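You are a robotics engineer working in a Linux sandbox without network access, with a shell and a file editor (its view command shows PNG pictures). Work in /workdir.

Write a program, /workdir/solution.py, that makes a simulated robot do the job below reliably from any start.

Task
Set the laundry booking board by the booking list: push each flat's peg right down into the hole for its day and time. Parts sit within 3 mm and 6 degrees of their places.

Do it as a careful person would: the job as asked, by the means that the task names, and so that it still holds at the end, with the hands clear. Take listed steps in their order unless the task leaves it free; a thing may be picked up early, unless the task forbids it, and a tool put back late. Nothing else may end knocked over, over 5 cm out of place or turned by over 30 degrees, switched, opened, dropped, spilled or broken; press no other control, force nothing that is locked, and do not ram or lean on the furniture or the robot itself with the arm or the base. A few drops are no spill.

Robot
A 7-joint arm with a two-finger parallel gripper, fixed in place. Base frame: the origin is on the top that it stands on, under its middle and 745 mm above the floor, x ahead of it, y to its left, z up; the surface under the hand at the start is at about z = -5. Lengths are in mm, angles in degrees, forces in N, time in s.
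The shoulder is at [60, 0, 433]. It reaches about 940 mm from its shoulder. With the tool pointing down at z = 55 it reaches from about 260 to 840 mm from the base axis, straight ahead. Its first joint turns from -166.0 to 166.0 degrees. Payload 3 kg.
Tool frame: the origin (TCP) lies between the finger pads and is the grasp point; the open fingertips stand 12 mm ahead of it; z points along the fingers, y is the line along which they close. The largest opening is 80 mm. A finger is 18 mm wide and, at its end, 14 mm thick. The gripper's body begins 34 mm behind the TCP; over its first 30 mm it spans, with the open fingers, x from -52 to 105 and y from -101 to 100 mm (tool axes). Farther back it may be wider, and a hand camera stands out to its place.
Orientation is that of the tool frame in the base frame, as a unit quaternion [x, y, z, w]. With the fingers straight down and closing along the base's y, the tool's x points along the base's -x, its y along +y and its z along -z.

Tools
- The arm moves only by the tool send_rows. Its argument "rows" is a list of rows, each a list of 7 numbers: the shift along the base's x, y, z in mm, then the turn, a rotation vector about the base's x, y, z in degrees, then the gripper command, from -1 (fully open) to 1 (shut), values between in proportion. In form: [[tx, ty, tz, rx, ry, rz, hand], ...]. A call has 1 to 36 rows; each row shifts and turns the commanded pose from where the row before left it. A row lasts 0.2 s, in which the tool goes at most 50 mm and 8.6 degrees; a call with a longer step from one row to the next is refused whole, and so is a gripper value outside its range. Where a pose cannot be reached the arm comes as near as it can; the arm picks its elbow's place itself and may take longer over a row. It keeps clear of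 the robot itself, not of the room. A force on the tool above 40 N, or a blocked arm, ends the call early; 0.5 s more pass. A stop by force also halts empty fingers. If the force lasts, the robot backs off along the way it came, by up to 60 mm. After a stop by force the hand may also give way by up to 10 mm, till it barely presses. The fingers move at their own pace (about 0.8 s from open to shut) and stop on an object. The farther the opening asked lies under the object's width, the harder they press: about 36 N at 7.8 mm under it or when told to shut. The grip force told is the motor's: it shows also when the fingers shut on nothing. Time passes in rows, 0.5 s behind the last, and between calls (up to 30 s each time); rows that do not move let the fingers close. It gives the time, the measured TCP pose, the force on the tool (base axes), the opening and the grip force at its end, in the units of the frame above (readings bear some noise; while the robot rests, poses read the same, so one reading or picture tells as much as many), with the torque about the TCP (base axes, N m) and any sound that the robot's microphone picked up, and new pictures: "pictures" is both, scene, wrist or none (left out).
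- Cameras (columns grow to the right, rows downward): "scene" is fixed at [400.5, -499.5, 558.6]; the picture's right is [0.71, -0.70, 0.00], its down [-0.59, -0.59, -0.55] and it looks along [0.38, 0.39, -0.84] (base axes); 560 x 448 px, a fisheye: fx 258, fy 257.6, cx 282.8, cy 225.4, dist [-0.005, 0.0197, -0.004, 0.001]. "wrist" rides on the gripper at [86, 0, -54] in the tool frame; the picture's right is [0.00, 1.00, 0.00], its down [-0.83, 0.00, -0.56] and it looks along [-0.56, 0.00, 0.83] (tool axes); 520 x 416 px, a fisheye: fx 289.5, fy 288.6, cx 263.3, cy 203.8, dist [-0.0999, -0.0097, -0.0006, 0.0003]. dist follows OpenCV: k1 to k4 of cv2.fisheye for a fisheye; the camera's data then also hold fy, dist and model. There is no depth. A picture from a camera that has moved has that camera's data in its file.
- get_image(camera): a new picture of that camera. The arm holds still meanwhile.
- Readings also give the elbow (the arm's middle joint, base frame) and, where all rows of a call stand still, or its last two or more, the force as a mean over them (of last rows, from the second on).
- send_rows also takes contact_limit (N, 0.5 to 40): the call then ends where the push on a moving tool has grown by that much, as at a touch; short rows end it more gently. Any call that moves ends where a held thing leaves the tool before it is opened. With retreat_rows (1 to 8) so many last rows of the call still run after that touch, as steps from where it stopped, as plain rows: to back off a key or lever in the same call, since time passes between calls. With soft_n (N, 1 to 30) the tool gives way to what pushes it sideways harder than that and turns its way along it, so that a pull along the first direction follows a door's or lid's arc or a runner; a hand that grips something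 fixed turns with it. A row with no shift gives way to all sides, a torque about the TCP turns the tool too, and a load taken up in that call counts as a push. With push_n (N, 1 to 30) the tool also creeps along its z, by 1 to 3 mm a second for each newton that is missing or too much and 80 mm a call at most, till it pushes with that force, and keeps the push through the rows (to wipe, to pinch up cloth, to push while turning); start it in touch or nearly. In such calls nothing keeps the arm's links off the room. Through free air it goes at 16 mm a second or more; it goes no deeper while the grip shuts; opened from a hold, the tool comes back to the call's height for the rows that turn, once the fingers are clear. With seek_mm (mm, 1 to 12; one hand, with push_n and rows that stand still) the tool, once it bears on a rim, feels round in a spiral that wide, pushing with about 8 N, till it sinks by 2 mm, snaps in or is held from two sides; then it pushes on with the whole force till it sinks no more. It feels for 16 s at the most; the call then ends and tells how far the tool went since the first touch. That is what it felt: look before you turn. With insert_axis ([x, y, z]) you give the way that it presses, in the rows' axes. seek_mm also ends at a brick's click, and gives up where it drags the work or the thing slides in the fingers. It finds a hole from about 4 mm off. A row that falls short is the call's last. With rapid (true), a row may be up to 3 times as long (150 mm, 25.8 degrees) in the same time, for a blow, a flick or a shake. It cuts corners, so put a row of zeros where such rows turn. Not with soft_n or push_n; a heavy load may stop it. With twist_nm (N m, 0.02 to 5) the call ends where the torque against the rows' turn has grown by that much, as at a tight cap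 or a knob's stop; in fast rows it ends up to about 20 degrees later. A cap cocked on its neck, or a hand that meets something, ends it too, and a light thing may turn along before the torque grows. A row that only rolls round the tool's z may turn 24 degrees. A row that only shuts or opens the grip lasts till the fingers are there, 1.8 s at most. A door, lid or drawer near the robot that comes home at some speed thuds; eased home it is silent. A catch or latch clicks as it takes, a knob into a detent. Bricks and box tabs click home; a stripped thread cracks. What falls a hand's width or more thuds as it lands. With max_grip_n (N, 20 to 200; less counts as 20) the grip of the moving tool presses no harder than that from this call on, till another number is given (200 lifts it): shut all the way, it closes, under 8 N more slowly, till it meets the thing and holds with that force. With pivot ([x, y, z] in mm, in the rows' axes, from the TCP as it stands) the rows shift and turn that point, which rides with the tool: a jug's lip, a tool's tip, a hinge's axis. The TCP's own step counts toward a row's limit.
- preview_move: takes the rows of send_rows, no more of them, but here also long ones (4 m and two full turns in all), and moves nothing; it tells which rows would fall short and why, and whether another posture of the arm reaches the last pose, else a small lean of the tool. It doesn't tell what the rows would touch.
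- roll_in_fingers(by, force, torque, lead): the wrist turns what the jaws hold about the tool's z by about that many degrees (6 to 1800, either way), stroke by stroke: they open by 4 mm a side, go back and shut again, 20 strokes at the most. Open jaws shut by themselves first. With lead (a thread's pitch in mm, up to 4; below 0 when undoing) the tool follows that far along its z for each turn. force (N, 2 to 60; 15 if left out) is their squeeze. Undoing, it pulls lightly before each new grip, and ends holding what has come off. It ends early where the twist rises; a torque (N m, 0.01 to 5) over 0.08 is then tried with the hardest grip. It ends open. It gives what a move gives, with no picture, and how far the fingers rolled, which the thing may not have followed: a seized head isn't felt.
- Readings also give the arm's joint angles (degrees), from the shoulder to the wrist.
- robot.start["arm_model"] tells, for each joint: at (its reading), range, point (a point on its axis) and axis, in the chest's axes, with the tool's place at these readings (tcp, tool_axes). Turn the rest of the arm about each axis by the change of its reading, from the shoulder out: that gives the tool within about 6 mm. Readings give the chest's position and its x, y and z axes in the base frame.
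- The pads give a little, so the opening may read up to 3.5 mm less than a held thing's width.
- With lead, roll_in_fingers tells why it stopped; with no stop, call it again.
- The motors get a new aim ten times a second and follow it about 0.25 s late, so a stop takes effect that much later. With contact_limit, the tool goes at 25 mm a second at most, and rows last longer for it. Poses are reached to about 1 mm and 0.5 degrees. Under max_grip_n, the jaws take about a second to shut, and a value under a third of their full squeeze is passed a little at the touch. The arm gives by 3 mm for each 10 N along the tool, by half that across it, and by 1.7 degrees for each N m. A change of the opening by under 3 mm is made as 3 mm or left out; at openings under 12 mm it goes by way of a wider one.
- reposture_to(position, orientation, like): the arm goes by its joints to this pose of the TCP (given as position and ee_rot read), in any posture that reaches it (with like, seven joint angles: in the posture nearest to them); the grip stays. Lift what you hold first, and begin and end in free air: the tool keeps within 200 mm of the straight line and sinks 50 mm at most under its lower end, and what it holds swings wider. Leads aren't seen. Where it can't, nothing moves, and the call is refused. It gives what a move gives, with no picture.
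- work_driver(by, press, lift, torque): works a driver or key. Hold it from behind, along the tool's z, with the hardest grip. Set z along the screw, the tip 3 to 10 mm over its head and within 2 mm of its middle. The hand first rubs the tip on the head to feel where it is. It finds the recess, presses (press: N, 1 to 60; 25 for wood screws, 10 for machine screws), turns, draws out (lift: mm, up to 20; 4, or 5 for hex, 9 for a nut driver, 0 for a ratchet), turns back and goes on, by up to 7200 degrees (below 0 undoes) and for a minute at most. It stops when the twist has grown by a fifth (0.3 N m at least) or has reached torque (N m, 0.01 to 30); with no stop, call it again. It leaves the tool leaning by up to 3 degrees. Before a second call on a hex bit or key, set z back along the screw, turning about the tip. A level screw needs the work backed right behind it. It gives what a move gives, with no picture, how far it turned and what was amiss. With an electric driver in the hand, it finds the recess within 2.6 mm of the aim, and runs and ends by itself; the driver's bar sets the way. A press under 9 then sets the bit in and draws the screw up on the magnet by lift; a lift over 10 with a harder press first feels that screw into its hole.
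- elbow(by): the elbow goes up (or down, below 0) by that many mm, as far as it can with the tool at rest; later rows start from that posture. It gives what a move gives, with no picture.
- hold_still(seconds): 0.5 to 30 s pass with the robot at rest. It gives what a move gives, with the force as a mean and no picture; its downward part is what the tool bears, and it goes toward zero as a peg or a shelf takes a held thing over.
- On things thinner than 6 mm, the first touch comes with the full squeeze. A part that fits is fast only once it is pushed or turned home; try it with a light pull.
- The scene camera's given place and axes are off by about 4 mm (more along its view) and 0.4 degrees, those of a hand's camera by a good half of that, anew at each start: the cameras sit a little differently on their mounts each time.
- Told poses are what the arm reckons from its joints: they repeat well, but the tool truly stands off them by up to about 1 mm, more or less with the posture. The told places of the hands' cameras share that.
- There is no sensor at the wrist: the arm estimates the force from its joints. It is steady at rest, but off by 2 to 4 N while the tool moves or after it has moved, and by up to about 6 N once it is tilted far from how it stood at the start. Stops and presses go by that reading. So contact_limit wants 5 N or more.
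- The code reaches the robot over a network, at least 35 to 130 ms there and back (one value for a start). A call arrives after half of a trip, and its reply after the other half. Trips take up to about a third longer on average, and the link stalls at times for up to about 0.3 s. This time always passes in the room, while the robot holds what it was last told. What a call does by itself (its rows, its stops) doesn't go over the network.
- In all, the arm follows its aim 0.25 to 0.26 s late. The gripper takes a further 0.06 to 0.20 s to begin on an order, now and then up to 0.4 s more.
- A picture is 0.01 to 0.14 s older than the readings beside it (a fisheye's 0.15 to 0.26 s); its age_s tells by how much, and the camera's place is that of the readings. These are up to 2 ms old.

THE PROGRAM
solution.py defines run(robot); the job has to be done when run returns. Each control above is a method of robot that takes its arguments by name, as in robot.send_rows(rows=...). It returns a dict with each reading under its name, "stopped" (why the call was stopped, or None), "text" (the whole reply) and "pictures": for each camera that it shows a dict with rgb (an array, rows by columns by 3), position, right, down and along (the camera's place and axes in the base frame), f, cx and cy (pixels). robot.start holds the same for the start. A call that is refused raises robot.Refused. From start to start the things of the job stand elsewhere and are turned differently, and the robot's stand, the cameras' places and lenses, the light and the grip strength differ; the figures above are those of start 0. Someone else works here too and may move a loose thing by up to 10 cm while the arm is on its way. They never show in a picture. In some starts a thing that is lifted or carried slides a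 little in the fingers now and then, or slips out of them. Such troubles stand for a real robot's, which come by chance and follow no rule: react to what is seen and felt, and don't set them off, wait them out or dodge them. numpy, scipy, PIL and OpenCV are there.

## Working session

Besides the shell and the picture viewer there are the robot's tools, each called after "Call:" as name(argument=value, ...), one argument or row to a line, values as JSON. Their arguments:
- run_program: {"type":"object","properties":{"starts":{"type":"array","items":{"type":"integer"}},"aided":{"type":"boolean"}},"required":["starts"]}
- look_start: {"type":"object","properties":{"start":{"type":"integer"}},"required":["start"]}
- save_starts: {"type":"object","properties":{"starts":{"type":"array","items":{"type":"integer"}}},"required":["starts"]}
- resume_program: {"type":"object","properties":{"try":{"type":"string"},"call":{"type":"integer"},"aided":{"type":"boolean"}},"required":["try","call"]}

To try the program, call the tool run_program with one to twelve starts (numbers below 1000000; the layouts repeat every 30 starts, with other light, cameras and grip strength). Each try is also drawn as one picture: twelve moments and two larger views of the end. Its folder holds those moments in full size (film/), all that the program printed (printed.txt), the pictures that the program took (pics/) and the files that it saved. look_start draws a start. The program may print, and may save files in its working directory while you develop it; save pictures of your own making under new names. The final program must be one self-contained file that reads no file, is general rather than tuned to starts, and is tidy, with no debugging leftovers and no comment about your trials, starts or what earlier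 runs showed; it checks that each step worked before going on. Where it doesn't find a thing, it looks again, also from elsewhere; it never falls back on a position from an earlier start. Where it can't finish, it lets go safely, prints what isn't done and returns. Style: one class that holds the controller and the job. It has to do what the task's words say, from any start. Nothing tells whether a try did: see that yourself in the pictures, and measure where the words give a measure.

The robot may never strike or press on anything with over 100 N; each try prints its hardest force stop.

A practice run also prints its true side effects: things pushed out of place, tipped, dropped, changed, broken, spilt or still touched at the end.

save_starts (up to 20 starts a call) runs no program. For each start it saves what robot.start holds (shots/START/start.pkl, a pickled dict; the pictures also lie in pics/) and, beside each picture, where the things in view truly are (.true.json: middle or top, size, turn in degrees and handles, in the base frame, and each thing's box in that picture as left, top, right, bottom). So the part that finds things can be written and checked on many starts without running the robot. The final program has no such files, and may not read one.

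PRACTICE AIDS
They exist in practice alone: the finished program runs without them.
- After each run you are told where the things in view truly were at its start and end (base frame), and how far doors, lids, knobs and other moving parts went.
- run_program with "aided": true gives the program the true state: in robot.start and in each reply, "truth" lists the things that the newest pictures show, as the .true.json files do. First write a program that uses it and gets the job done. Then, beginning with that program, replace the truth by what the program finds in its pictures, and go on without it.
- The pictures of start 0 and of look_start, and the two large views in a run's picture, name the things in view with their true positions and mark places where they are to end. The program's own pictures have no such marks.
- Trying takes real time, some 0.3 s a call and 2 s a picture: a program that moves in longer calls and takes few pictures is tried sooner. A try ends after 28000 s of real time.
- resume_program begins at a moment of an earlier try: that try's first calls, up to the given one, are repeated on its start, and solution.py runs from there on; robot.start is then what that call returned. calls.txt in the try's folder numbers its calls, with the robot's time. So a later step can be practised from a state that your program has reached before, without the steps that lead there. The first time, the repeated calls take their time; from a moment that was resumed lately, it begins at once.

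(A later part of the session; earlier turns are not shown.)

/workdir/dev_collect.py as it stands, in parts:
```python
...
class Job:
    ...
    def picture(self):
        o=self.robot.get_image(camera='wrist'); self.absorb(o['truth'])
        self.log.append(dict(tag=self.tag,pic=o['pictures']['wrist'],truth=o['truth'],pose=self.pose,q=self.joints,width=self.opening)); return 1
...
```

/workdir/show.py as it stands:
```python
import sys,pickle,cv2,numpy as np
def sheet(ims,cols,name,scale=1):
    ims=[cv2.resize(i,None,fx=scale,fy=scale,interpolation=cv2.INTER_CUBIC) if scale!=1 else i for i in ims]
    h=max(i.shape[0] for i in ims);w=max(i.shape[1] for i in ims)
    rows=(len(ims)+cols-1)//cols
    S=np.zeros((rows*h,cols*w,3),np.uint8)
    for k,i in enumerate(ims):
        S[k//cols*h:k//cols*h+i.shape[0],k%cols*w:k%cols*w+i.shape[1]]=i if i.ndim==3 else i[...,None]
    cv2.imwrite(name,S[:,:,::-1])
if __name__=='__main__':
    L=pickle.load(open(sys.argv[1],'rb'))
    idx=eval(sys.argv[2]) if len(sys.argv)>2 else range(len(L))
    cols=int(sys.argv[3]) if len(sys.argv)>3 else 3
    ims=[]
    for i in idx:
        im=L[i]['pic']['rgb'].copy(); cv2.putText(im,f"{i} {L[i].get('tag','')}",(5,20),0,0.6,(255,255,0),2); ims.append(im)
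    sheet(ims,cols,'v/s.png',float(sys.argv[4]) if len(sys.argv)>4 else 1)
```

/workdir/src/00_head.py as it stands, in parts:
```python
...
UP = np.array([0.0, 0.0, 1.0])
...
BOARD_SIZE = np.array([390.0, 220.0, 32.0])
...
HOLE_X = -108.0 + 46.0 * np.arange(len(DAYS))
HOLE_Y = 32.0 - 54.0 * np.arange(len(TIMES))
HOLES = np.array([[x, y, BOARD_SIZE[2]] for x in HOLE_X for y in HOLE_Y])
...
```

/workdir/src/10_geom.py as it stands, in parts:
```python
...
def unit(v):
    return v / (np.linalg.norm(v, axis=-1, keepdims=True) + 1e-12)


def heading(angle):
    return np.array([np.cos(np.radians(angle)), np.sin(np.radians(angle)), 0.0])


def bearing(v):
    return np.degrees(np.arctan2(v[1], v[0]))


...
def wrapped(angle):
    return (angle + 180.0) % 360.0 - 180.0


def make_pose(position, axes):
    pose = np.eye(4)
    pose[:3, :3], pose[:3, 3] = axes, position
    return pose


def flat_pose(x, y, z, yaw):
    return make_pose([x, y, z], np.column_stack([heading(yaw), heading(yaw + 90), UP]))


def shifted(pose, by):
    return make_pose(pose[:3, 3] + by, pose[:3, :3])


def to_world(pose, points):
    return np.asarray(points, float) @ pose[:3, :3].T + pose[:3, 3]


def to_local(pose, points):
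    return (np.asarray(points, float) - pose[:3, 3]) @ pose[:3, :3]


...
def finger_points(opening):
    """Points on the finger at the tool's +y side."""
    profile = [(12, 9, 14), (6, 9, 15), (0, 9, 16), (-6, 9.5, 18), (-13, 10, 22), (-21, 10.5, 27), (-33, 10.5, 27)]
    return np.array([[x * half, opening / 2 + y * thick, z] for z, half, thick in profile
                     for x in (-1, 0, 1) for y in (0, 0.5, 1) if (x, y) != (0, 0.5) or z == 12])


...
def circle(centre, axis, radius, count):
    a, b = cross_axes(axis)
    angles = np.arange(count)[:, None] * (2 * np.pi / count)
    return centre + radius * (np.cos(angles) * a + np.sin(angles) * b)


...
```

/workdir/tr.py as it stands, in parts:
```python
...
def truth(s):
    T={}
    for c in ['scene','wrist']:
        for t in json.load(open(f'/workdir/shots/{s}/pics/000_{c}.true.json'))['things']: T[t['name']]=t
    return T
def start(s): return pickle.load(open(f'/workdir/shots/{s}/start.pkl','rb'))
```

View /workdir/v/s.png

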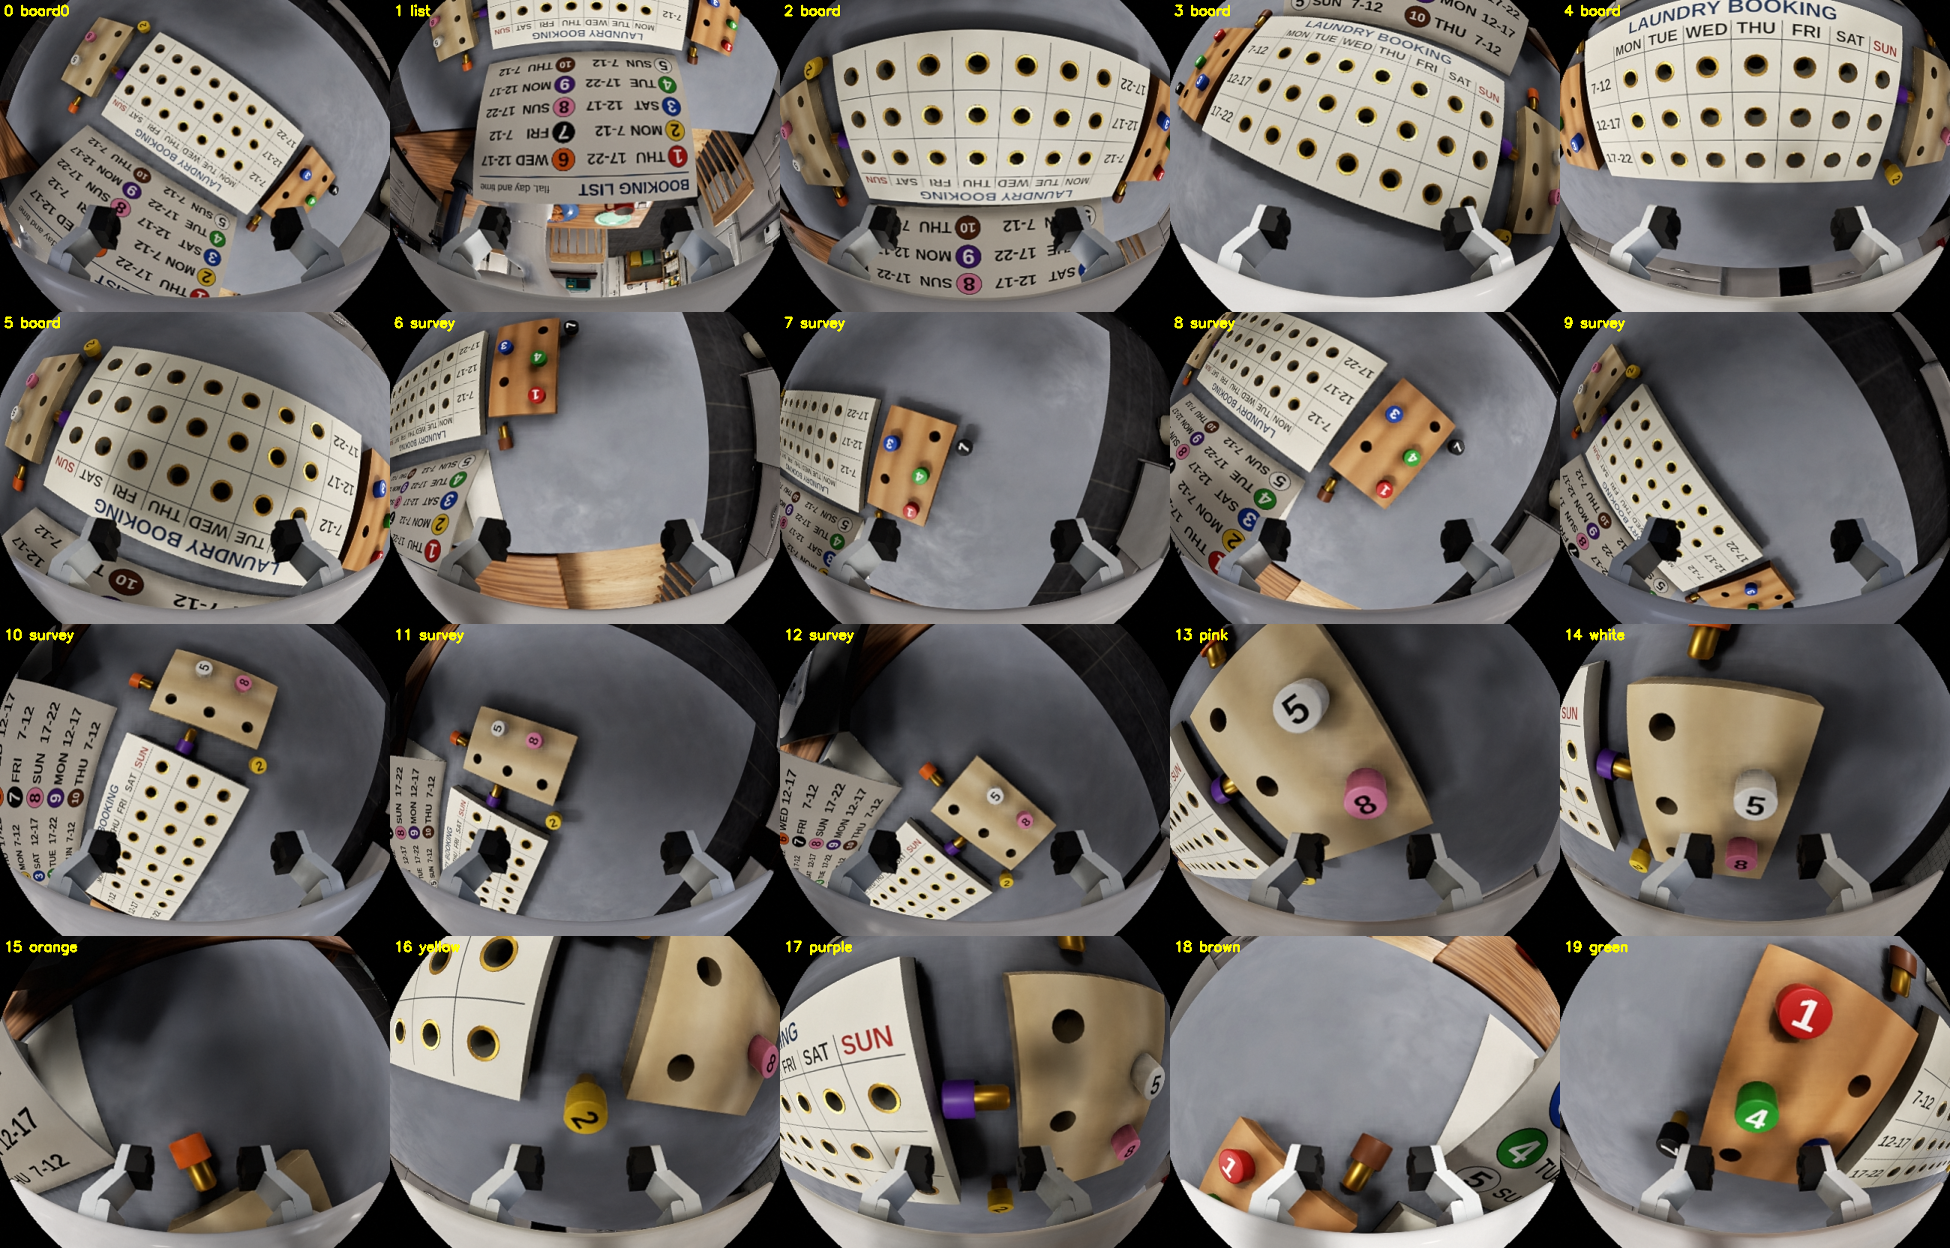

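Call:
run_program(
  starts=[3,9,10,16,18,20,21,22,25,26,27,29],
  aided=true,
)

```text
start 3: the program ran to its end; ended at 60 s after 44 calls; force stops 0; side effects: none; picture: runs/010_start3/film.png
truly, at the start (base frame, mm): booking board middle [488.0, 276.0, 11.0], turned 135.0 degrees; red booking peg middle [606.0, -98.0, 16.0], turned -176.0 degrees; yellow booking peg middle [432.0, 573.0, 16.0], turned 62.0 degrees; blue booking peg middle [646.0, 115.0, 16.0], turned -65.0 degrees; green booking peg middle [775.0, 0.0, 8.0], turned -136.0 degrees; white booking peg middle [238.0, 477.0, 24.0], turned 132.0 degrees; orange booking peg middle [257.0, 408.0, 24.0], turned 132.0 degrees; black booking peg middle [769.0, 87.0, 24.0], turned 135.0 degrees; pink booking peg middle [400.0, 608.0, 16.0], turned 62.0 degrees; purple booking peg middle [305.0, 451.0, 24.0], turned 132.0 degrees; brown booking peg middle [548.0, 21.0, 8.0], turned 51.0 degrees; booking list middle [315.0, 87.0, 128.0], turned 137.0 degrees; brown peg block middle [700.0, 64.0, 10.0], turned 135.0 degrees
truly, at the end (base frame, mm): booking board middle [488.0, 276.0, 11.0], turned 135.0 degrees; red booking peg middle [606.0, -98.0, 16.0], turned -176.0 degrees; yellow booking peg middle [432.0, 573.0, 16.0], turned 62.0 degrees; blue booking peg middle [646.0, 115.0, 16.0], turned -65.0 degrees; green booking peg middle [775.0, 0.0, 8.0], turned -136.0 degrees; white booking peg middle [238.0, 477.0, 24.0], turned 132.0 degrees; orange booking peg middle [257.0, 408.0, 24.0], turned 132.0 degrees; black booking peg middle [769.0, 87.0, 24.0], turned 135.0 degrees; pink booking peg middle [400.0, 608.0, 16.0], turned 62.0 degrees; purple booking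 peg middle [305.0, 451.0, 24.0], turned 132.0 degrees; brown booking peg middle [548.0, 21.0, 8.0], turned 51.0 degrees; brown peg block middle [700.0, 64.0, 10.0], turned 135.0 degrees
cpu 3.315101954 21

start 9: the program ran to its end; ended at 57 s after 42 calls; force stops 0; side effects: none; picture: runs/010_start9/film.png
truly, at the start (base frame, mm): booking board middle [331.0, 408.0, 16.0], turned -91.0 degrees; red booking peg middle [359.0, 766.0, 29.0], turned -85.0 degrees; yellow booking peg middle [245.0, 132.0, 29.0], turned -90.0 degrees; blue booking peg middle [267.0, 693.0, 29.0], turned -85.0 degrees; green booking peg middle [294.0, 760.0, 29.0], turned -85.0 degrees; white booking peg middle [486.0, 48.0, 21.0], turned -65.0 degrees; orange booking peg middle [375.0, 132.0, 29.0], turned -90.0 degrees; black booking peg middle [229.0, 754.0, 29.0], turned -85.0 degrees; pink booking peg middle [337.0, -43.0, 21.0], turned -9.0 degrees; purple booking peg middle [311.0, 174.0, 21.0], turned -56.0 degrees; brown booking peg middle [416.0, 705.0, 21.0], turned 134.0 degrees; booking list middle [566.0, 427.0, 133.0], turned -89.0 degrees; beige peg block middle [310.0, 100.0, 15.0], turned -90.0 degrees
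truly, at the end (base frame, mm): booking board middle [331.0, 408.0, 16.0], turned -91.0 degrees; red booking peg middle [359.0, 766.0, 29.0], turned -85.0 degrees; blue booking peg middle [267.0, 693.0, 29.0], turned -85.0 degrees; green booking peg middle [294.0, 760.0, 29.0], turned -85.0 degrees; black booking peg middle [229.0, 754.0, 29.0], turned -85.0 degrees; brown booking peg middle [416.0, 705.0, 21.0], turned 134.0 degrees; brown peg block middle [297.0, 728.0, 15.0], turned -85.0 degrees
cpu 3.147484338 18

start 10: the program ran to its end; ended at 58 s after 42 calls; force stops 0; side effects: none; picture: runs/010_start10/film.png
truly, at the start (base frame, mm): booking board middle [523.0, 241.0, 11.0], turned 135.0 degrees; red booking peg middle [772.0, -140.0, 16.0], turned 46.0 degrees; yellow booking peg middle [350.0, 503.0, 24.0], turned 134.0 degrees; blue booking peg middle [687.0, 84.0, 16.0], turned 122.0 degrees; green booking peg middle [758.0, -53.0, 16.0], turned -71.0 degrees; white booking peg middle [235.0, 481.0, 24.0], turned 134.0 degrees; orange booking peg middle [285.0, 337.0, 16.0], turned -152.0 degrees; black booking peg middle [906.0, -6.0, 16.0], turned 173.0 degrees; pink booking peg middle [282.0, 527.0, 24.0], turned 134.0 degrees; purple booking peg middle [303.0, 458.0, 24.0], turned 134.0 degrees; brown booking peg middle [689.0, 28.0, 24.0], turned 135.0 degrees; beige peg block middle [281.0, 481.0, 10.0], turned 134.0 degrees
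truly, at the end (base frame, mm): booking board middle [523.0, 241.0, 11.0], turned 135.0 degrees; red booking peg middle [772.0, -140.0, 16.0], turned 46.0 degrees; blue booking peg middle [687.0, 84.0, 16.0], turned 122.0 degrees; green booking peg middle [758.0, -53.0, 16.0], turned -71.0 degrees; white booking peg middle [235.0, 481.0, 24.0], turned 134.0 degrees; orange booking peg middle [285.0, 337.0, 16.0], turned -152.0 degrees; black booking peg middle [906.0, -6.0, 16.0], turned 173.0 degrees; purple booking peg middle [303.0, 458.0, 24.0], turned 134.0 degrees; brown booking peg middle [689.0, 28.0, 24.0], turned 135.0 degrees; brown peg block middle [735.0, 29.0, 10.0], turned 135.0 degrees; blue tile tray middle [681.0, -203.0, -164.0], turned 135.0 degrees; booking list middle [392.0, 17.0, 128.0], turned 137.0 degrees
cpu 3.1301483109999997 20

start 16: the program ran to its end; ended at 57 s after 46 calls; force stops 0; side effects: none; picture: runs/010_start16/film.png
truly, at the start (base frame, mm): booking board middle [310.0, -400.0, 16.0], turned -90.0 degrees; red booking peg middle [420.0, -68.0, 29.0], turned -90.0 degrees; yellow booking peg middle [245.0, -668.0, 29.0], turned -90.0 degrees; blue booking peg middle [240.0, -166.0, 21.0], turned -126.0 degrees; green booking peg middle [330.0, 48.0, 21.0], turned -173.0 degrees; white booking peg middle [371.0, -773.0, 21.0], turned 87.0 degrees; orange booking peg middle [355.0, -627.0, 21.0], turned -133.0 degrees; black booking peg middle [229.0, -49.0, 21.0], turned 13.0 degrees; pink booking peg middle [277.0, -732.0, 29.0], turned -90.0 degrees; purple booking peg middle [310.0, -668.0, 29.0], turned -90.0 degrees; brown booking peg middle [359.0, -180.0, 18.0], turned -149.0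 degrees; booking list middle [569.0, -390.0, 133.0], turned -90.0 degrees; brown peg block middle [355.0, -100.0, 15.0], turned -90.0 degrees
truly, at the end (base frame, mm): booking board middle [310.0, -400.0, 16.0], turned -90.0 degrees; red booking peg middle [420.0, -68.0, 29.0], turned -90.0 degrees; blue booking peg middle [240.0, -166.0, 21.0], turned -126.0 degrees; green booking peg middle [330.0, 48.0, 21.0], turned -173.0 degrees; black booking peg middle [229.0, -49.0, 21.0], turned 13.0 degrees; brown booking peg middle [359.0, -180.0, 18.0], turned -149.0 degrees; brown peg block middle [355.0, -100.0, 15.0], turned -90.0 degrees
cpu 3.382569263 21

start 18: the program ran to its end; ended at 61 s after 48 calls; force stops 0; side effects: none; picture: runs/010_start18/film.png
truly, at the start (base frame, mm): booking board middle [488.0, 276.0, 11.0], turned 135.0 degrees; red booking peg middle [708.0, -74.0, 8.0], turned 33.0 degrees; yellow booking peg middle [292.0, 543.0, 24.0], turned 162.0 degrees; blue booking peg middle [689.0, 160.0, 8.0], turned -101.0 degrees; green booking peg middle [734.0, 35.0, 24.0], turned 128.0 degrees; white booking peg middle [201.0, 469.0, 24.0], turned 162.0 degrees; orange booking peg middle [252.0, 419.0, 24.0], turned 162.0 degrees; black booking peg middle [846.0, 101.0, 8.0], turned 136.0 degrees; pink booking peg middle [221.0, 532.0, 24.0], turned 162.0 degrees; purple booking peg middle [337.0, 463.0, 8.0], turned -108.0 degrees; brown booking peg middle [598.0, 78.0, 8.0], turned 55.0 degrees; booking list middle [333.0, 85.0, 128.0], turned 138.0 degrees; brown peg block middle [714.0, 60.0, 10.0], turned 128.0 degrees
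truly, at the end (base frame, mm): booking board middle [488.0, 276.0, 11.0], turned 135.0 degrees; red booking peg middle [708.0, -74.0, 8.0], turned 33.0 degrees; yellow booking peg middle [292.0, 543.0, 24.0], turned 162.0 degrees; blue booking peg middle [689.0, 160.0, 8.0], turned -101.0 degrees; green booking peg middle [734.0, 35.0, 24.0], turned 128.0 degrees; white booking peg middle [201.0, 469.0, 24.0], turned 162.0 degrees; orange booking peg middle [252.0, 419.0, 24.0], turned 162.0 degrees; black booking peg middle [846.0, 101.0, 8.0], turned 136.0 degrees; pink booking peg middle [221.0, 532.0, 24.0], turned 162.0 degrees; purple booking peg middle [337.0, 463.0, 8.0], turned -108.0 degrees; brown booking peg middle [598.0, 78.0, 8.0], turned 55.0 degrees; brown peg block middle [714.0, 60.0, 10.0], turned 128.0 degrees; booking list middle [333.0, 85.0, 128.0], turned 138.0 degrees
cpu 3.551524357 21

start 20: the program ran to its end; ended at 59 s after 46 calls; force stops 0; side effects: none; picture: runs/010_start20/film.png
truly, at the start (base frame, mm): booking board middle [476.0, -209.0, 11.0], turned 87.0 degrees; red booking peg middle [434.0, -542.0, 24.0], turned 94.0 degrees; yellow booking peg middle [665.0, 71.0, 16.0], turned -20.0 degrees; blue booking peg middle [668.0, -468.0, 16.0], turned 165.0 degrees; green booking peg middle [498.0, -538.0, 24.0], turned 94.0 degrees; white booking peg middle [306.0, 147.0, 16.0], turned 109.0 degrees; orange booking peg middle [383.0, 63.0, 16.0], turned 173.0 degrees; black booking peg middle [563.0, -533.0, 24.0], turned 94.0 degrees; pink booking peg middle [504.0, 195.0, 8.0], turned -172.0 degrees; purple booking peg middle [490.0, 68.0, 24.0], turned 90.0 degrees; brown booking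 peg middle [461.0, -476.0, 24.0], turned 94.0 degrees; beige peg block middle [490.0, 100.0, 10.0], turned 90.0 degrees; booking list middle [228.0, -203.0, 128.0], turned 90.0 degrees
truly, at the end (base frame, mm): booking board middle [476.0, -209.0, 11.0], turned 87.0 degrees; red booking peg middle [434.0, -542.0, 24.0], turned 94.0 degrees; yellow booking peg middle [665.0, 71.0, 16.0], turned -20.0 degrees; blue booking peg middle [668.0, -468.0, 16.0], turned 165.0 degrees; green booking peg middle [498.0, -538.0, 24.0], turned 94.0 degrees; white booking peg middle [306.0, 147.0, 16.0], turned 109.0 degrees; orange booking peg middle [383.0, 63.0, 16.0], turned 173.0 degrees; black booking peg middle [563.0, -533.0, 24.0], turned 94.0 degrees; pink booking peg middle [504.0, 195.0, 8.0], turned -172.0 degrees; purple booking peg middle [490.0, 68.0, 24.0], turned 90.0 degrees; brown booking peg middle [461.0, -476.0, 24.0], turned 94.0 degrees; brown peg block middle [496.0, -506.0, 10.0], turned 94.0 degrees; booking list middle [228.0, -203.0, 128.0], turned 90.0 degrees
cpu 3.580981096 20

start 21: the program ran to its end; ended at 53 s after 42 calls; force stops 0; side effects: none; picture: runs/010_start21/film.png
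truly, at the start (base frame, mm): booking board middle [340.0, 14.0, 16.0], turned -89.0 degrees; red booking peg middle [368.0, 356.0, 29.0], turned -89.0 degrees; yellow booking peg middle [182.0, -271.0, 13.0], turned 93.0 degrees; blue booking peg middle [271.0, 290.0, 29.0], turned -89.0 degrees; green booking peg middle [303.0, 355.0, 29.0], turned -89.0 degrees; white booking peg middle [350.0, -347.0, 29.0], turned -89.0 degrees; orange booking peg middle [356.0, -226.0, 21.0], turned -22.0 degrees; black booking peg middle [238.0, 354.0, 29.0], turned -89.0 degrees; pink booking peg middle [205.0, -320.0, 21.0], turned -28.0 degrees; purple booking peg middle [315.0, -284.0, 29.0], turned -89.0 degrees; brown booking peg middle [337.0, 292.0, 29.0], turned -89.0 degrees; brown peg block middle [303.0, 323.0, 15.0], turned -89.0 degrees; booking list middle [565.0, 0.0, 133.0], turned -90.0 degrees
truly, at the end (base frame, mm): booking board middle [340.0, 14.0, 16.0], turned -89.0 degrees; red booking peg middle [368.0, 356.0, 29.0], turned -89.0 degrees; yellow booking peg middle [182.0, -271.0, 13.0], turned 93.0 degrees; blue booking peg middle [271.0, 290.0, 29.0], turned -89.0 degrees; green booking peg middle [303.0, 355.0, 29.0], turned -89.0 degrees; white booking peg middle [350.0, -347.0, 29.0], turned -89.0 degrees; orange booking peg middle [356.0, -226.0, 21.0], turned -22.0 degrees; black booking peg middle [238.0, 354.0, 29.0], turned -89.0 degrees; pink booking peg middle [205.0, -320.0, 21.0], turned -28.0 degrees; purple booking peg middle [315.0, -284.0, 29.0], turned -89.0 degrees; brown booking peg middle [337.0, 292.0, 29.0], turned -89.0 degrees; brown peg block middle [303.0, 323.0, 15.0], turned -89.0 degrees
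cpu 3.5447641410000004 19

start 22: the program ran to its end; ended at 53 s after 42 calls; force stops 0; side effects: none; picture: runs/010_start22/film.png
truly, at the start (base frame, mm): booking board middle [380.0, -77.0, 16.0], turned -131.0 degrees; red booking peg middle [645.0, 103.0, 29.0], turned -138.0 degrees; yellow booking peg middle [125.0, -221.0, 29.0], turned -135.0 degrees; blue booking peg middle [503.0, 215.0, 21.0], turned 127.0 degrees; green booking peg middle [601.0, 152.0, 29.0], turned -138.0 degrees; white booking peg middle [139.0, -387.0, 21.0], turned -25.0 degrees; orange booking peg middle [273.0, -319.0, 21.0], turned 73.0 degrees; black booking peg middle [558.0, 200.0, 29.0], turned -138.0 degrees; pink booking peg middle [103.0, -289.0, 29.0], turned -135.0 degrees; purple booking peg middle [220.0, -258.0, 21.0], turned -168.0 degrees; brown booking peg middle [576.0, 84.0, 29.0], turned -138.0 degrees; booking list middle [551.0, -248.0, 133.0], turned -135.0 degrees; beige peg block middle [148.0, -290.0, 15.0], turned -135.0 degrees
truly, at the end (base frame, mm): booking board middle [380.0, -77.0, 16.0], turned -131.0 degrees; red booking peg middle [645.0, 103.0, 29.0], turned -138.0 degrees; yellow booking peg middle [125.0, -221.0, 29.0], turned -135.0 degrees; blue booking peg middle [503.0, 215.0, 21.0], turned 127.0 degrees; green booking peg middle [601.0, 152.0, 29.0], turned -138.0 degrees; white booking peg middle [139.0, -387.0, 21.0], turned -25.0 degrees; orange booking peg middle [273.0, -319.0, 21.0], turned 73.0 degrees; black booking peg middle [558.0, 200.0, 29.0], turned -138.0 degrees; pink booking peg middle [103.0, -289.0, 29.0], turned -135.0 degrees; purple booking peg middle [220.0, -258.0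, 21.0], turned -168.0 degrees; brown booking peg middle [576.0, 84.0, 29.0], turned -138.0 degrees; brown peg block middle [577.0, 130.0, 15.0], turned -138.0 degrees; booking list middle [551.0, -248.0, 133.0], turned -135.0 degrees
cpu 3.3455559889999997 19

start 25: the program ran to its end; ended at 56 s after 39 calls; force stops 0; side effects: none; picture: runs/010_start25/film.png
truly, at the start (base frame, mm): booking board middle [523.0, 241.0, 11.0], turned 135.0 degrees; red booking peg middle [675.0, -99.0, 16.0], turned 86.0 degrees; yellow booking peg middle [379.0, 476.0, 24.0], turned 135.0 degrees; blue booking peg middle [738.0, 84.0, 24.0], turned 132.0 degrees; green booking peg middle [757.0, 15.0, 24.0], turned 132.0 degrees; white booking peg middle [265.0, 452.0, 24.0], turned 135.0 degrees; orange booking peg middle [256.0, 355.0, 16.0], turned -148.0 degrees; black booking peg middle [805.0, 59.0, 24.0], turned 132.0 degrees; pink booking peg middle [393.0, 620.0, 16.0], turned -133.0 degrees; purple booking peg middle [379.0, 407.0, 13.0], turned -108.0 degrees; brown booking peg middle [689.0, 40.0, 24.0], turned 132.0 degrees; booking list middle [385.0, 36.0, 128.0], turned 135.0 degrees; brown peg block middle [735.0, 38.0, 10.0], turned 132.0 degrees
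truly, at the end (base frame, mm): booking board middle [523.0, 241.0, 11.0], turned 135.0 degrees; red booking peg middle [675.0, -99.0, 16.0], turned 86.0 degrees; yellow booking peg middle [379.0, 476.0, 24.0], turned 135.0 degrees; blue booking peg middle [738.0, 84.0, 24.0], turned 132.0 degrees; green booking peg middle [757.0, 15.0, 24.0], turned 132.0 degrees; white booking peg middle [265.0, 452.0, 24.0], turned 135.0 degrees; orange booking peg middle [256.0, 355.0, 16.0], turned -148.0 degrees; black booking peg middle [805.0, 59.0, 24.0], turned 132.0 degrees; pink booking peg middle [393.0, 620.0, 16.0], turned -133.0 degrees; purple booking peg middle [379.0, 407.0, 13.0], turned -108.0 degrees; brown booking peg middle [689.0, 40.0, 24.0], turned 132.0 degrees; brown peg block middle [735.0, 38.0, 10.0], turned 132.0 degrees; booking list middle [385.0, 36.0, 128.0], turned 135.0 degrees
cpu 3.048875845 18

start 26: the program ran to its end; ended at 54 s after 43 calls; force stops 0; side effects: none; picture: runs/010_start26/film.png
truly, at the start (base frame, mm): booking board middle [331.0, 195.0, 16.0], turned -92.0 degrees; red booking peg middle [399.0, 506.0, 29.0], turned -97.0 degrees; yellow booking peg middle [245.0, -68.0, 29.0], turned -90.0 degrees; blue booking peg middle [293.0, 456.0, 29.0], turned -97.0 degrees; green booking peg middle [334.0, 515.0, 29.0], turned -97.0 degrees; white booking peg middle [343.0, -132.0, 29.0], turned -90.0 degrees; orange booking peg middle [442.0, -75.0, 13.0], turned 115.0 degrees; black booking peg middle [195.0, 471.0, 21.0], turned -156.0 degrees; pink booking peg middle [277.0, -132.0, 29.0], turned -90.0 degrees; purple booking peg middle [310.0, -68.0, 29.0], turned -90.0 degrees;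 brown booking peg middle [359.0, 447.0, 29.0], turned -97.0 degrees; brown peg block middle [330.0, 483.0, 15.0], turned -97.0 degrees
truly, at the end (base frame, mm): booking board middle [331.0, 195.0, 16.0], turned -92.0 degrees; red booking peg middle [399.0, 506.0, 29.0], turned -97.0 degrees; yellow booking peg middle [245.0, -68.0, 29.0], turned -90.0 degrees; blue booking peg middle [293.0, 456.0, 29.0], turned -97.0 degrees; green booking peg middle [334.0, 515.0, 29.0], turned -97.0 degrees; white booking peg middle [343.0, -132.0, 29.0], turned -90.0 degrees; orange booking peg middle [442.0, -75.0, 13.0], turned 115.0 degrees; black booking peg middle [195.0, 471.0, 21.0], turned -156.0 degrees; pink booking peg middle [277.0, -132.0, 29.0], turned -90.0 degrees; purple booking peg middle [310.0, -68.0, 29.0], turned -90.0 degrees; brown booking peg middle [359.0, 447.0, 29.0], turned -97.0 degrees; brown peg block middle [330.0, 483.0, 15.0], turned -97.0 degrees; booking list middle [564.0, 165.0, 133.0], turned -89.0 degrees
cpu 3.5295252689999996 19

start 27: the program ran to its end; ended at 64 s after 48 calls; force stops 0; side effects: none; picture: runs/010_start27/film.png
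truly, at the start (base frame, mm): booking board middle [471.0, 188.0, 11.0], turned 133.0 degrees; red booking peg middle [616.0, -113.0, 8.0], turned 136.0 degrees; yellow booking peg middle [437.0, 504.0, 16.0], turned 39.0 degrees; blue booking peg middle [685.0, 87.0, 8.0], turned 11.0 degrees; green booking peg middle [729.0, -35.0, 24.0], turned 138.0 degrees; white booking peg middle [230.0, 417.0, 24.0], turned 135.0 degrees; orange booking peg middle [252.0, 349.0, 24.0], turned 135.0 degrees; black booking peg middle [871.0, 69.0, 16.0], turned -57.0 degrees; pink booking peg middle [310.0, 534.0, 16.0], turned 19.0 degrees; purple booking peg middle [298.0, 395.0, 24.0], turned 135.0 degrees; brown booking peg middle [659.0, -17.0, 24.0], turned 138.0 degrees; booking list middle [308.0, 25.0, 128.0], turned 135.0 degrees; brown peg block middle [705.0, -14.0, 10.0], turned 138.0 degrees
truly, at the end (base frame, mm): booking board middle [471.0, 188.0, 11.0], turned 133.0 degrees; red booking peg middle [616.0, -113.0, 8.0], turned 136.0 degrees; yellow booking peg middle [437.0, 504.0, 16.0], turned 39.0 degrees; green booking peg middle [729.0, -35.0, 24.0], turned 138.0 degrees; white booking peg middle [230.0, 417.0, 24.0], turned 135.0 degrees; orange booking peg middle [252.0, 349.0, 24.0], turned 135.0 degrees; black booking peg middle [871.0, 69.0, 16.0], turned -57.0 degrees; pink booking peg middle [310.0, 534.0, 16.0], turned 19.0 degrees; purple booking peg middle [298.0, 395.0, 24.0], turned 135.0 degrees; brown booking peg middle [659.0, -17.0, 24.0], turned 138.0 degrees; brown peg block middle [705.0, -14.0, 10.0], turned 138.0 degrees
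cpu 3.754298537 22

start 29: the program ran to its end; ended at 54 s after 41 calls; force stops 0; side effects: none; picture: runs/010_start29/film.png
truly, at the start (base frame, mm): booking board middle [478.0, -118.0, 11.0], turned 88.0 degrees; red booking peg middle [454.0, -544.0, 16.0], turned 147.0 degrees; yellow booking peg middle [549.0, 188.0, 24.0], turned 89.0 degrees; blue booking peg middle [537.0, -366.0, 24.0], turned 91.0 degrees; green booking peg middle [495.0, -474.0, 16.0], turned -176.0 degrees; white booking peg middle [452.0, 254.0, 24.0], turned 89.0 degrees; orange booking peg middle [353.0, 197.0, 8.0], turned 92.0 degrees; black booking peg middle [570.0, -429.0, 24.0], turned 91.0 degrees; pink booking peg middle [518.0, 252.0, 24.0], turned 89.0 degrees; purple booking peg middle [484.0, 189.0, 24.0], turned 89.0 degrees; brown booking peg middle [471.0, -367.0, 24.0], turned 91.0 degrees; beige peg block middle [484.0, 221.0, 10.0], turned 89.0 degrees
truly, at the end (base frame, mm): booking board middle [478.0, -118.0, 11.0], turned 88.0 degrees; red booking peg middle [454.0, -544.0, 16.0], turned 147.0 degrees; yellow booking peg middle [549.0, 188.0, 24.0], turned 89.0 degrees; blue booking peg middle [537.0, -366.0, 24.0], turned 91.0 degrees; green booking peg middle [495.0, -474.0, 16.0], turned -176.0 degrees; white booking peg middle [452.0, 254.0, 24.0], turned 89.0 degrees; black booking peg middle [570.0, -429.0, 24.0], turned 91.0 degrees; pink booking peg middle [518.0, 252.0, 24.0], turned 89.0 degrees; purple booking peg middle [484.0, 189.0, 24.0], turned 89.0 degrees; brown booking peg middle [471.0, -367.0, 24.0], turned 91.0 degrees; brown peg block middle [504.0, -398.0, 10.0], turned 91.0 degrees
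cpu 2.9946565529999996 19
```

```bash
cd /workdir/src; cat > 20_view.py <<'E'
# ---------------------------------------------------------------------------------------------- pictures

def make_view(picture, tool=None, opening=0.0):
    """A picture with its camera's pose and lens, and a mask of the pixels that show the room."""
    pose = make_pose(picture["position"], Rotation.from_matrix(
        np.column_stack([picture["right"], picture["down"], picture["along"]])).as_matrix())
    view = SimpleNamespace(rgb=np.asarray(picture["rgb"], np.float32), told=pose, pose=pose, tool=tool,
                           focal=np.array([picture["f"], picture.get("fy", picture["f"])], float),
                           centre=np.array([picture["cx"], picture["cy"]], float),
                           dist=np.array(picture.get("dist", [0, 0, 0, 0]), float))
    height, width = view.rgb.shape[:2]
    mask = np.zeros((height, width), np.uint8)
    cv2.circle(mask, (width // 2, height // 2), width // 2 - 6, 1, -1)
    if tool is not None:
        palm = pixels(view, to_world(tool, [[30, y, -34] for y in range(-100, 101, 10)]))
        cv2.fillPoly(mask, [np.int32(np.vstack([palm, [[width, height], [0, height]]]))], 0)
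        for side in (1, -1):
            finger = finger_points(opening) * [1, side, 1]
            for part in (finger[finger[:, 2] >= -13], finger[finger[:, 2] <= -13]):
                cv2.fillConvexPoly(mask, cv2.convexHull(np.int32(pixels(view, to_world(tool, part)))), 0)
    view.mask = cv2.erode(mask, np.ones((9, 9), np.uint8), borderValue=0).astype(np.float32)
    return view


def pixels(view, points, pose=None):
    local = to_local(view.pose if pose is None else pose, points)
    radius = np.hypot(local[..., 0], local[..., 1]) + 1e-9
    angle = np.minimum(np.arctan2(radius, local[..., 2]), 1.45)
    bent = angle * (1 + angle ** 2 * np.polyval(view.dist[::-1], angle ** 2))
    return local[..., :2] * (bent / radius)[..., None] * view.focal + view.centre


def rays(view, spots):
    flat = (np.asarray(spots, float) - view.centre) / view.focal
    bent = np.linalg.norm(flat, axis=-1) + 1e-12
    angles = np.linspace(0, 1.45, 500)
    angle = np.interp(bent, angles * (1 + angles ** 2 * np.polyval(view.dist[::-1], angles ** 2)), angles)
    return np.concatenate([flat * (np.sin(angle) / bent)[..., None], np.cos(angle)[..., None]], -1) @ view.pose[:3, :3].T


def sample(image, spots):
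    spots = np.asarray(spots, np.float32)
    grid = spots if spots.ndim == 3 else spots.reshape(-1, 1, 2)
    return cv2.remap(image, grid, None, cv2.INTER_LINEAR).reshape(spots.shape[:-1] + image.shape[2:])


def plane_points(plane, xs, ys):
    return plane[:3, 3] + np.asarray(xs)[None, :, None] * plane[:3, 0] + np.asarray(ys)[:, None, None] * plane[:3, 1]


def flatten(view, plane, xs, ys):
    """The picture as it lies on a plane, rows along ys, and where it is valid."""
    spots = pixels(view, plane_points(plane, xs, ys))
    return sample(view.rgb, spots), sample(view.mask, spots) > 0.99


def blurred(image, sigma, weight=None):
    if weight is None:
        return cv2.GaussianBlur(image, (0, 0), sigma)
    weight = weight.astype(np.float32)
    share = blurred(weight, sigma) + 1e-6
    return blurred(image * weight[..., None], sigma) / share[..., None] if image.ndim == 3 else blurred(image * weight, sigma) / share


def peak(score):
    """The highest place (column, row) of a map, between its cells, and its value."""
    row, column = np.unravel_index(score.argmax(), score.shape)
    place = np.array([column, row], float)
    if 0 < row < score.shape[0] - 1 and 0 < column < score.shape[1] - 1:
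        for k, (a, b, c) in enumerate((score[row, column - 1:column + 2], score[row - 1:row + 2, column])):
            place[k] += 0.5 * (a - c) / min(a - 2 * b + c, -1e-9)
    return place, score[row, column]


def best_match(image, plane, xs, ys, pattern, radius, yaws):
    """Where on the plane, and how turned, a pattern (a function of x and y) answers most to a flattened picture."""
    step = xs[1] - xs[0]
    count = int(radius / step)
    x, y = np.meshgrid(*[np.arange(-count, count + 1) * step] * 2)
    best = (-np.inf, None)
    for yaw in yaws:
        c, s = heading(yaw)[:2]
        kernel = pattern(c * x + s * y, c * y - s * x).astype(np.float32)
        score = sum(cv2.filter2D(layer, -1, part, borderType=cv2.BORDER_CONSTANT) for layer, part in zip(image, kernel))
        place, value = peak(score)
        if value > best[0]:
            best = (value, plane @ flat_pose(xs[0] + place[0] * step, ys[0] + place[1] * step, 0, yaw))
    return best


# ---------------------------------------------------------------------------------------------- the board

def board_pattern(x, y):
    """Weights for a map of dark dots and for one of paleness."""
    dx, dy = np.abs(x[..., None] - HOLE_X).min(-1), np.abs(y[..., None] - HOLE_Y).min(-1)
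    holes = np.exp(-(dx ** 2 + dy ** 2) / 50)
    edge = np.maximum(np.abs(x) - BOARD_SIZE[0] / 2, np.abs(y) - BOARD_SIZE[1] / 2)
    inside, rim, around = edge < 0, (edge < 0) & (edge > -20), (edge > 0) & (edge < 18)
    return np.array([holes / holes.sum() - inside / inside.sum(), 0.5 * (rim / rim.sum() - around / around.sum())])


def spot_board(view, table_z):
    """The board's rough pose from one picture, and how well it fits."""
    plane = flat_pose(0, 0, table_z + BOARD_SIZE[2], 0)
    xs, ys = np.arange(-400, 1000, 4.0), np.arange(-900, 900, 4.0)
    image, valid = flatten(view, plane, xs, ys)
    light = np.log(image.mean(2) + 12)
    dots = np.clip(cv2.morphologyEx(light, cv2.MORPH_BLACKHAT, np.ones((8, 8), np.uint8)), 0, 1) * valid
    pale = (light - blurred(light, 25, valid)) * valid
    value, pose = best_match([dots, np.clip(pale, -0.4, 0.4)], plane, xs, ys, board_pattern, 250, range(0, 360, 3))
    return value, shifted(pose, -BOARD_SIZE[2] * UP)


def ring_kernel(radius, step):
    reach = np.arange(-int((radius + 4) / step), int((radius + 4) / step) + 1) * step
    off = np.hypot(*np.meshgrid(reach, reach)) - radius
    kernel = off * np.exp(-off ** 2 / 2.5)
    return (np.maximum(kernel, 0) / np.maximum(kernel, 0).sum() + np.minimum(kernel, 0) / np.maximum(-kernel, 0).sum()).astype(np.float32)


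def spot_holes(view, board, reach=8.0):
    """The open holes that a picture shows near where they are expected: their numbers and their pixels."""
    step, plane = 0.5, shifted(board, BOARD_SIZE[2] * UP)
    xs, ys = np.arange(-140, 200, step), np.arange(-108, 64, step)
    image, valid = flatten(view, plane, xs, ys)
    image = image / (cv2.dilate(blurred(image, 3), np.ones((61, 61), np.uint8)) + 5)
    score = cv2.filter2D(image[..., 0], -1, ring_kernel(8.3, step)) + cv2.filter2D(image[..., 2], -1, ring_kernel(11.5, step))
    found, span = [], int(reach / step)
    for number, (x, y, _) in enumerate(HOLES):
        column, row = int(round((x - xs[0]) / step)), int(round((y - ys[0]) / step))
        place, value = peak(score[row - span:row + span + 1, column - span:column + span + 1])
        at = np.int32(np.round(place + [column - span, row - span]))
        window = np.s_[max(at[1] - 26, 0):at[1] + 27, max(at[0] - 26, 0):at[0] + 27]
        point = to_world(plane, [x + (place[0] - span) * step, y + (place[1] - span) * step, 0])
        steep = unit(view.pose[:3, 3] - point)[2] > 0.45
        if value > 0.4 and steep and valid[window].all() and np.abs(place - span).max() < span:
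            found.append((number, pixels(view, point)))
    return np.array([n for n, _ in found], int), np.reshape([p for _, p in found], (-1, 2))


def nudge(values):
    """A small change of pose, from three shifts and a rotation vector."""
    return make_pose(values[:3], Rotation.from_rotvec(values[3:6], degrees=True).as_matrix())


E
cd ..; cat > lib.py <<'E'
import glob,pickle,json
src=''.join(open(f).read() for f in sorted(glob.glob('/workdir/src/[0-2]*.py')))
exec(compile(src,'src','exec'))
from show import sheet
np.set_printoptions(precision=2,suppress=True,linewidth=170)
def dataset():
    for d in sorted(glob.glob('/workdir/runs/009_*')+glob.glob('/workdir/runs/010_*'),key=lambda s:int(s.split('start')[1])):
        L=pickle.load(open(d+'/log.pkl','rb')); T={}
        for l in L:
            for t in l['truth']: T[t['name']]=t
        yield int(d.split('start')[1]),L,T
def tpose(t): return flat_pose(*t['centre'][:2],t['foot_top_z'][0],t['yaw'])
def perr(A,B): return np.r_[A[:3,3]-B[:3,3],wrapped(bearing(A[:3,0])-bearing(B[:3,0]))]
E
cat > t1.py <<'E'
from lib import *; from tr import *; import time
for s in range(30):
    d=start(s); B=tpose(truth(s)['booking board']); out=[]; t=time.time()
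    for c in ('scene','wrist'):
        tool=make_pose(d['position'],Rotation.from_quat(d['ee_rot']).as_matrix()) if c=='wrist' else None
        v,P=spot_board(make_view(d['pictures'][c],tool,80),0); out.append(f'{v:.2f} {perr(P,B)[[0,1,3]].round()}')
    print(s,*out,round(time.time()-t,1),end=' || ' if s%2==0 else '\n')
E
cat > t2.py <<'E'
from lib import *
for s,L,T in dataset():
    B=tpose(T['booking board']); V=[make_view(l['pic'],l['pose'],l['width']) for l in L if l['tag'] in('board0','board','survey','list')]
    O=[spot_holes(v,B) for v in V]; n=len(V)
    def res(x,free):
        M=nudge(x[4:10]); P=flat_pose(*x[:4]); H=HOLES.copy(); H[:,0]=30+(H[:,0]-30)*(1+x[11]/100);H[:,1]=-22+(H[:,1]+22)*(1+x[12]/100); r=[]
        for k,(v,(i,uv)) in enumerate(zip(V,O)):
            e=x[13+6*k:19+6*k]
            if len(i): r.append((((pixels(v,to_world(P,H[i]),v.told@M@nudge(e))-v.centre)*(1+x[10]/100)+v.centre-uv)/.25).ravel())
            r.append(e/[.4,.4,.4,.05,.05,.05])
        r.append(x[10:13]/free); return np.concatenate(r)
    x0=np.r_[B[:3,3],bearing(B[:3,0]),np.zeros(9+6*n)]
    for free in ([3,3,3],):
        S=least_squares(res,x0,args=(np.array(free),),loss='soft_l1'); x=S.x
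        print(s,sum(len(o[0]) for o in O),'board',x[:4]-x0[:4],'mount',x[4:10],'f,px,py',x[10:13],'rms',(np.sqrt(np.mean(S.fun**2))*.25).round(2),'view sd',x[13:].reshape(-1,6).std(0)[[0,2,3]])
E
python3 t1.py; python3 t2.py
```

```text
0 1.00 [-7. -7. -1.] 0.83 [-6. -6. -1.] 6.0 || 1 1.00 [7. 8. 0.] 0.53 [-14.  -0.   0.] 6.0
2 0.88 [ -2. -12.   1.] 0.85 [-1.  1.  1.] 6.0 || 3 0.97 [ 4. -3.  0.] 0.69 [-5. -4.  0.] 6.3
4 0.94 [-4.  5. -0.] 0.71 [45. -0. -0.] 6.2 || 5 1.02 [ 3. -0.  1.] 0.85 [-6.  2.  1.] 5.9
6 0.93 [-9. -7.  0.] 0.95 [-5. -1.  0.] 5.8 || 7 0.95 [-0. -4.  1.] 0.77 [-2.  5.  1.] 4.6
8 0.98 [1. 9. 0.] 0.88 [-3. -2.  0.] 4.7 || 9 0.88 [-3. -3.  1.] 0.92 [-2.  5.  1.] 4.4
10 0.90 [-3.  8.  0.] 0.51 [-13.   8.   0.] 4.6 || 11 0.94 [ 0.  4. -1.] 0.79 [ 2. -5. -1.] 5.7
12 0.54 [-98.  99.  -1.] 0.60 [-6. -0. -1.] 4.1 || 13 0.86 [-4.  2.  1.] 0.94 [ 1. -2.  1.] 4.9
14 0.93 [8. 8. 0.] 0.63 [-8. -0.  0.] 3.9 || 15 0.83 [-7. -6.  0.] 0.71 [-7.  1.  0.] 3.9
16 0.92 [ 9. -9.  0.] 0.81 [-1. -3.  0.] 4.0 || 17 0.97 [-3.  6. -1.] 0.63 [-8.  0. -1.] 4.3
18 0.96 [ 1. -5.  0.] 0.81 [ 2. -5.  0.] 5.0 || 19 0.89 [-5.  7. -1.] 0.52 [-0. -6. -1.] 4.8
20 0.84 [5. 3. 0.] 0.95 [-4.  1.  0.] 5.8 || 21 0.90 [-2. -1. -1.] 0.49 [-4.  5. -1.] 6.2
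22 0.86 [-6. -5. -1.] 0.60 [-1. -2. -1.] 6.0 || 23 0.96 [ 4. -1.  1.] 0.66 [-13.   3.   1.] 6.4
24 0.91 [-8.  7. -1.] 0.67 [-3. -3. -1.] 6.1 || 25 1.00 [-3. -6.  0.] 0.68 [-2. -3.  0.] 5.9
26 0.91 [ 4.  3. -1.] 0.86 [-1. -2. -1.] 5.5 || 27 0.93 [ 7. 10.  2.] 0.68 [-3. -7. -1.] 5.7
28 0.84 [ 7.  6. -1.] 0.96 [-0.  0. -1.] 4.4 || 29 1.00 [-4.  1. -1.] 0.70 [-2.  4. -1.] 5.8
1 170 board [-1.45  0.74  0.16  0.  ] mount [ 1.19  0.85  1.56 -0.1   0.17 -0.28] f,px,py [ 0.04 -0.08 -0.08] rms 0.11 view sd [0.21 0.2  0.02]
3 182 board [-0.38  0.49 -0.03 -0.  ] mount [-1.08  2.4   0.21 -0.18  0.01 -0.15] f,px,py [-0.05 -0.04 -0.08] rms 0.12 view sd [0.29 0.26 0.02]
4 188 board [-1.49  0.61 -0.3   0.16] mount [-0.69 -1.7   2.71 -0.02  0.18 -0.14] f,px,py [-0.1   0.01  0.01] rms 0.13 view sd [0.25 0.24 0.07]
9 197 board [-0.64  1.43  0.13  0.58] mount [-2.76 -0.38  0.8  -0.15 -0.09 -0.  ] f,px,py [ 0.07 -0.21 -0.22] rms 0.11 view sd [0.32 0.18 0.04]
10 181 board [-1.42  1.   -0.76  0.14] mount [-0.18  0.22 -0.87 -0.37  0.02  0.07] f,px,py [ 0.1  -0.04 -0.08] rms 0.15 view sd [0.42 0.39 0.04]
16 179 board [-0.01 -1.42 -0.29  0.08] mount [ 0.4   0.43  2.32 -0.16  0.09  0.1 ] f,px,py [ 0.14 -0.12 -0.13] rms 0.16 view sd [0.33 0.26 0.03]
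18 180 board [ 0.34  1.64 -1.11  0.01] mount [ 1.04 -2.59 -2.7  -0.12  0.12 -0.18] f,px,py [0.08 0.01 0.03] rms 0.16 view sd [0.38 0.44 0.07]
20 197 board [-0.98  0.62 -0.18  0.34] mount [ 0.64  0.87  0.65 -0.08  0.13 -0.02] f,px,py [-0.11  0.17  0.11] rms 0.17 view sd [0.62 0.31 0.04]
21 181 board [-0.35  1.87 -0.83 -0.35] mount [ 0.61  2.79 -1.66 -0.18 -0.09 -0.08] f,px,py [-0.02  0.04  0.08] rms 0.13 view sd [0.22 0.22 0.02]
22 197 board [-0.    2.25 -0.61 -0.28] mount [ 1.99  1.55 -0.62 -0.05  0.01 -0.12] f,px,py [-0.08 -0.02  0.01] rms 0.14 view sd [0.53 0.19 0.02]
25 177 board [-0.32 -1.08 -0.51  0.02] mount [ 0.94 -1.13  2.9  -0.02 -0.12  0.14] f,px,py [ 0.12 -0.02 -0.  ] rms 0.13 view sd [0.24 0.41 0.06]
26 222 board [-1.52  0.11 -0.37  0.28] mount [ 0.4  -0.77  2.99 -0.01 -0.11 -0.06] f,px,py [ 0.02 -0.02  0.02] rms 0.13 view sd [0.31 0.26 0.02]
27 193 board [1.19 1.61 0.16 0.25] mount [ 4.41  1.5  -0.17 -0.31 -0.01  0.17] f,px,py [-0.16 -0.08 -0.09] rms 0.16 view sd [0.46 0.39 0.03]
29 180 board [0.1  1.07 0.32 0.29] mount [-0.05 -0.01 -2.59 -0.17  0.27  0.1 ] f,px,py [0.1  0.05 0.09] rms 0.12 view sd [0.26 0.37 0.03]
```

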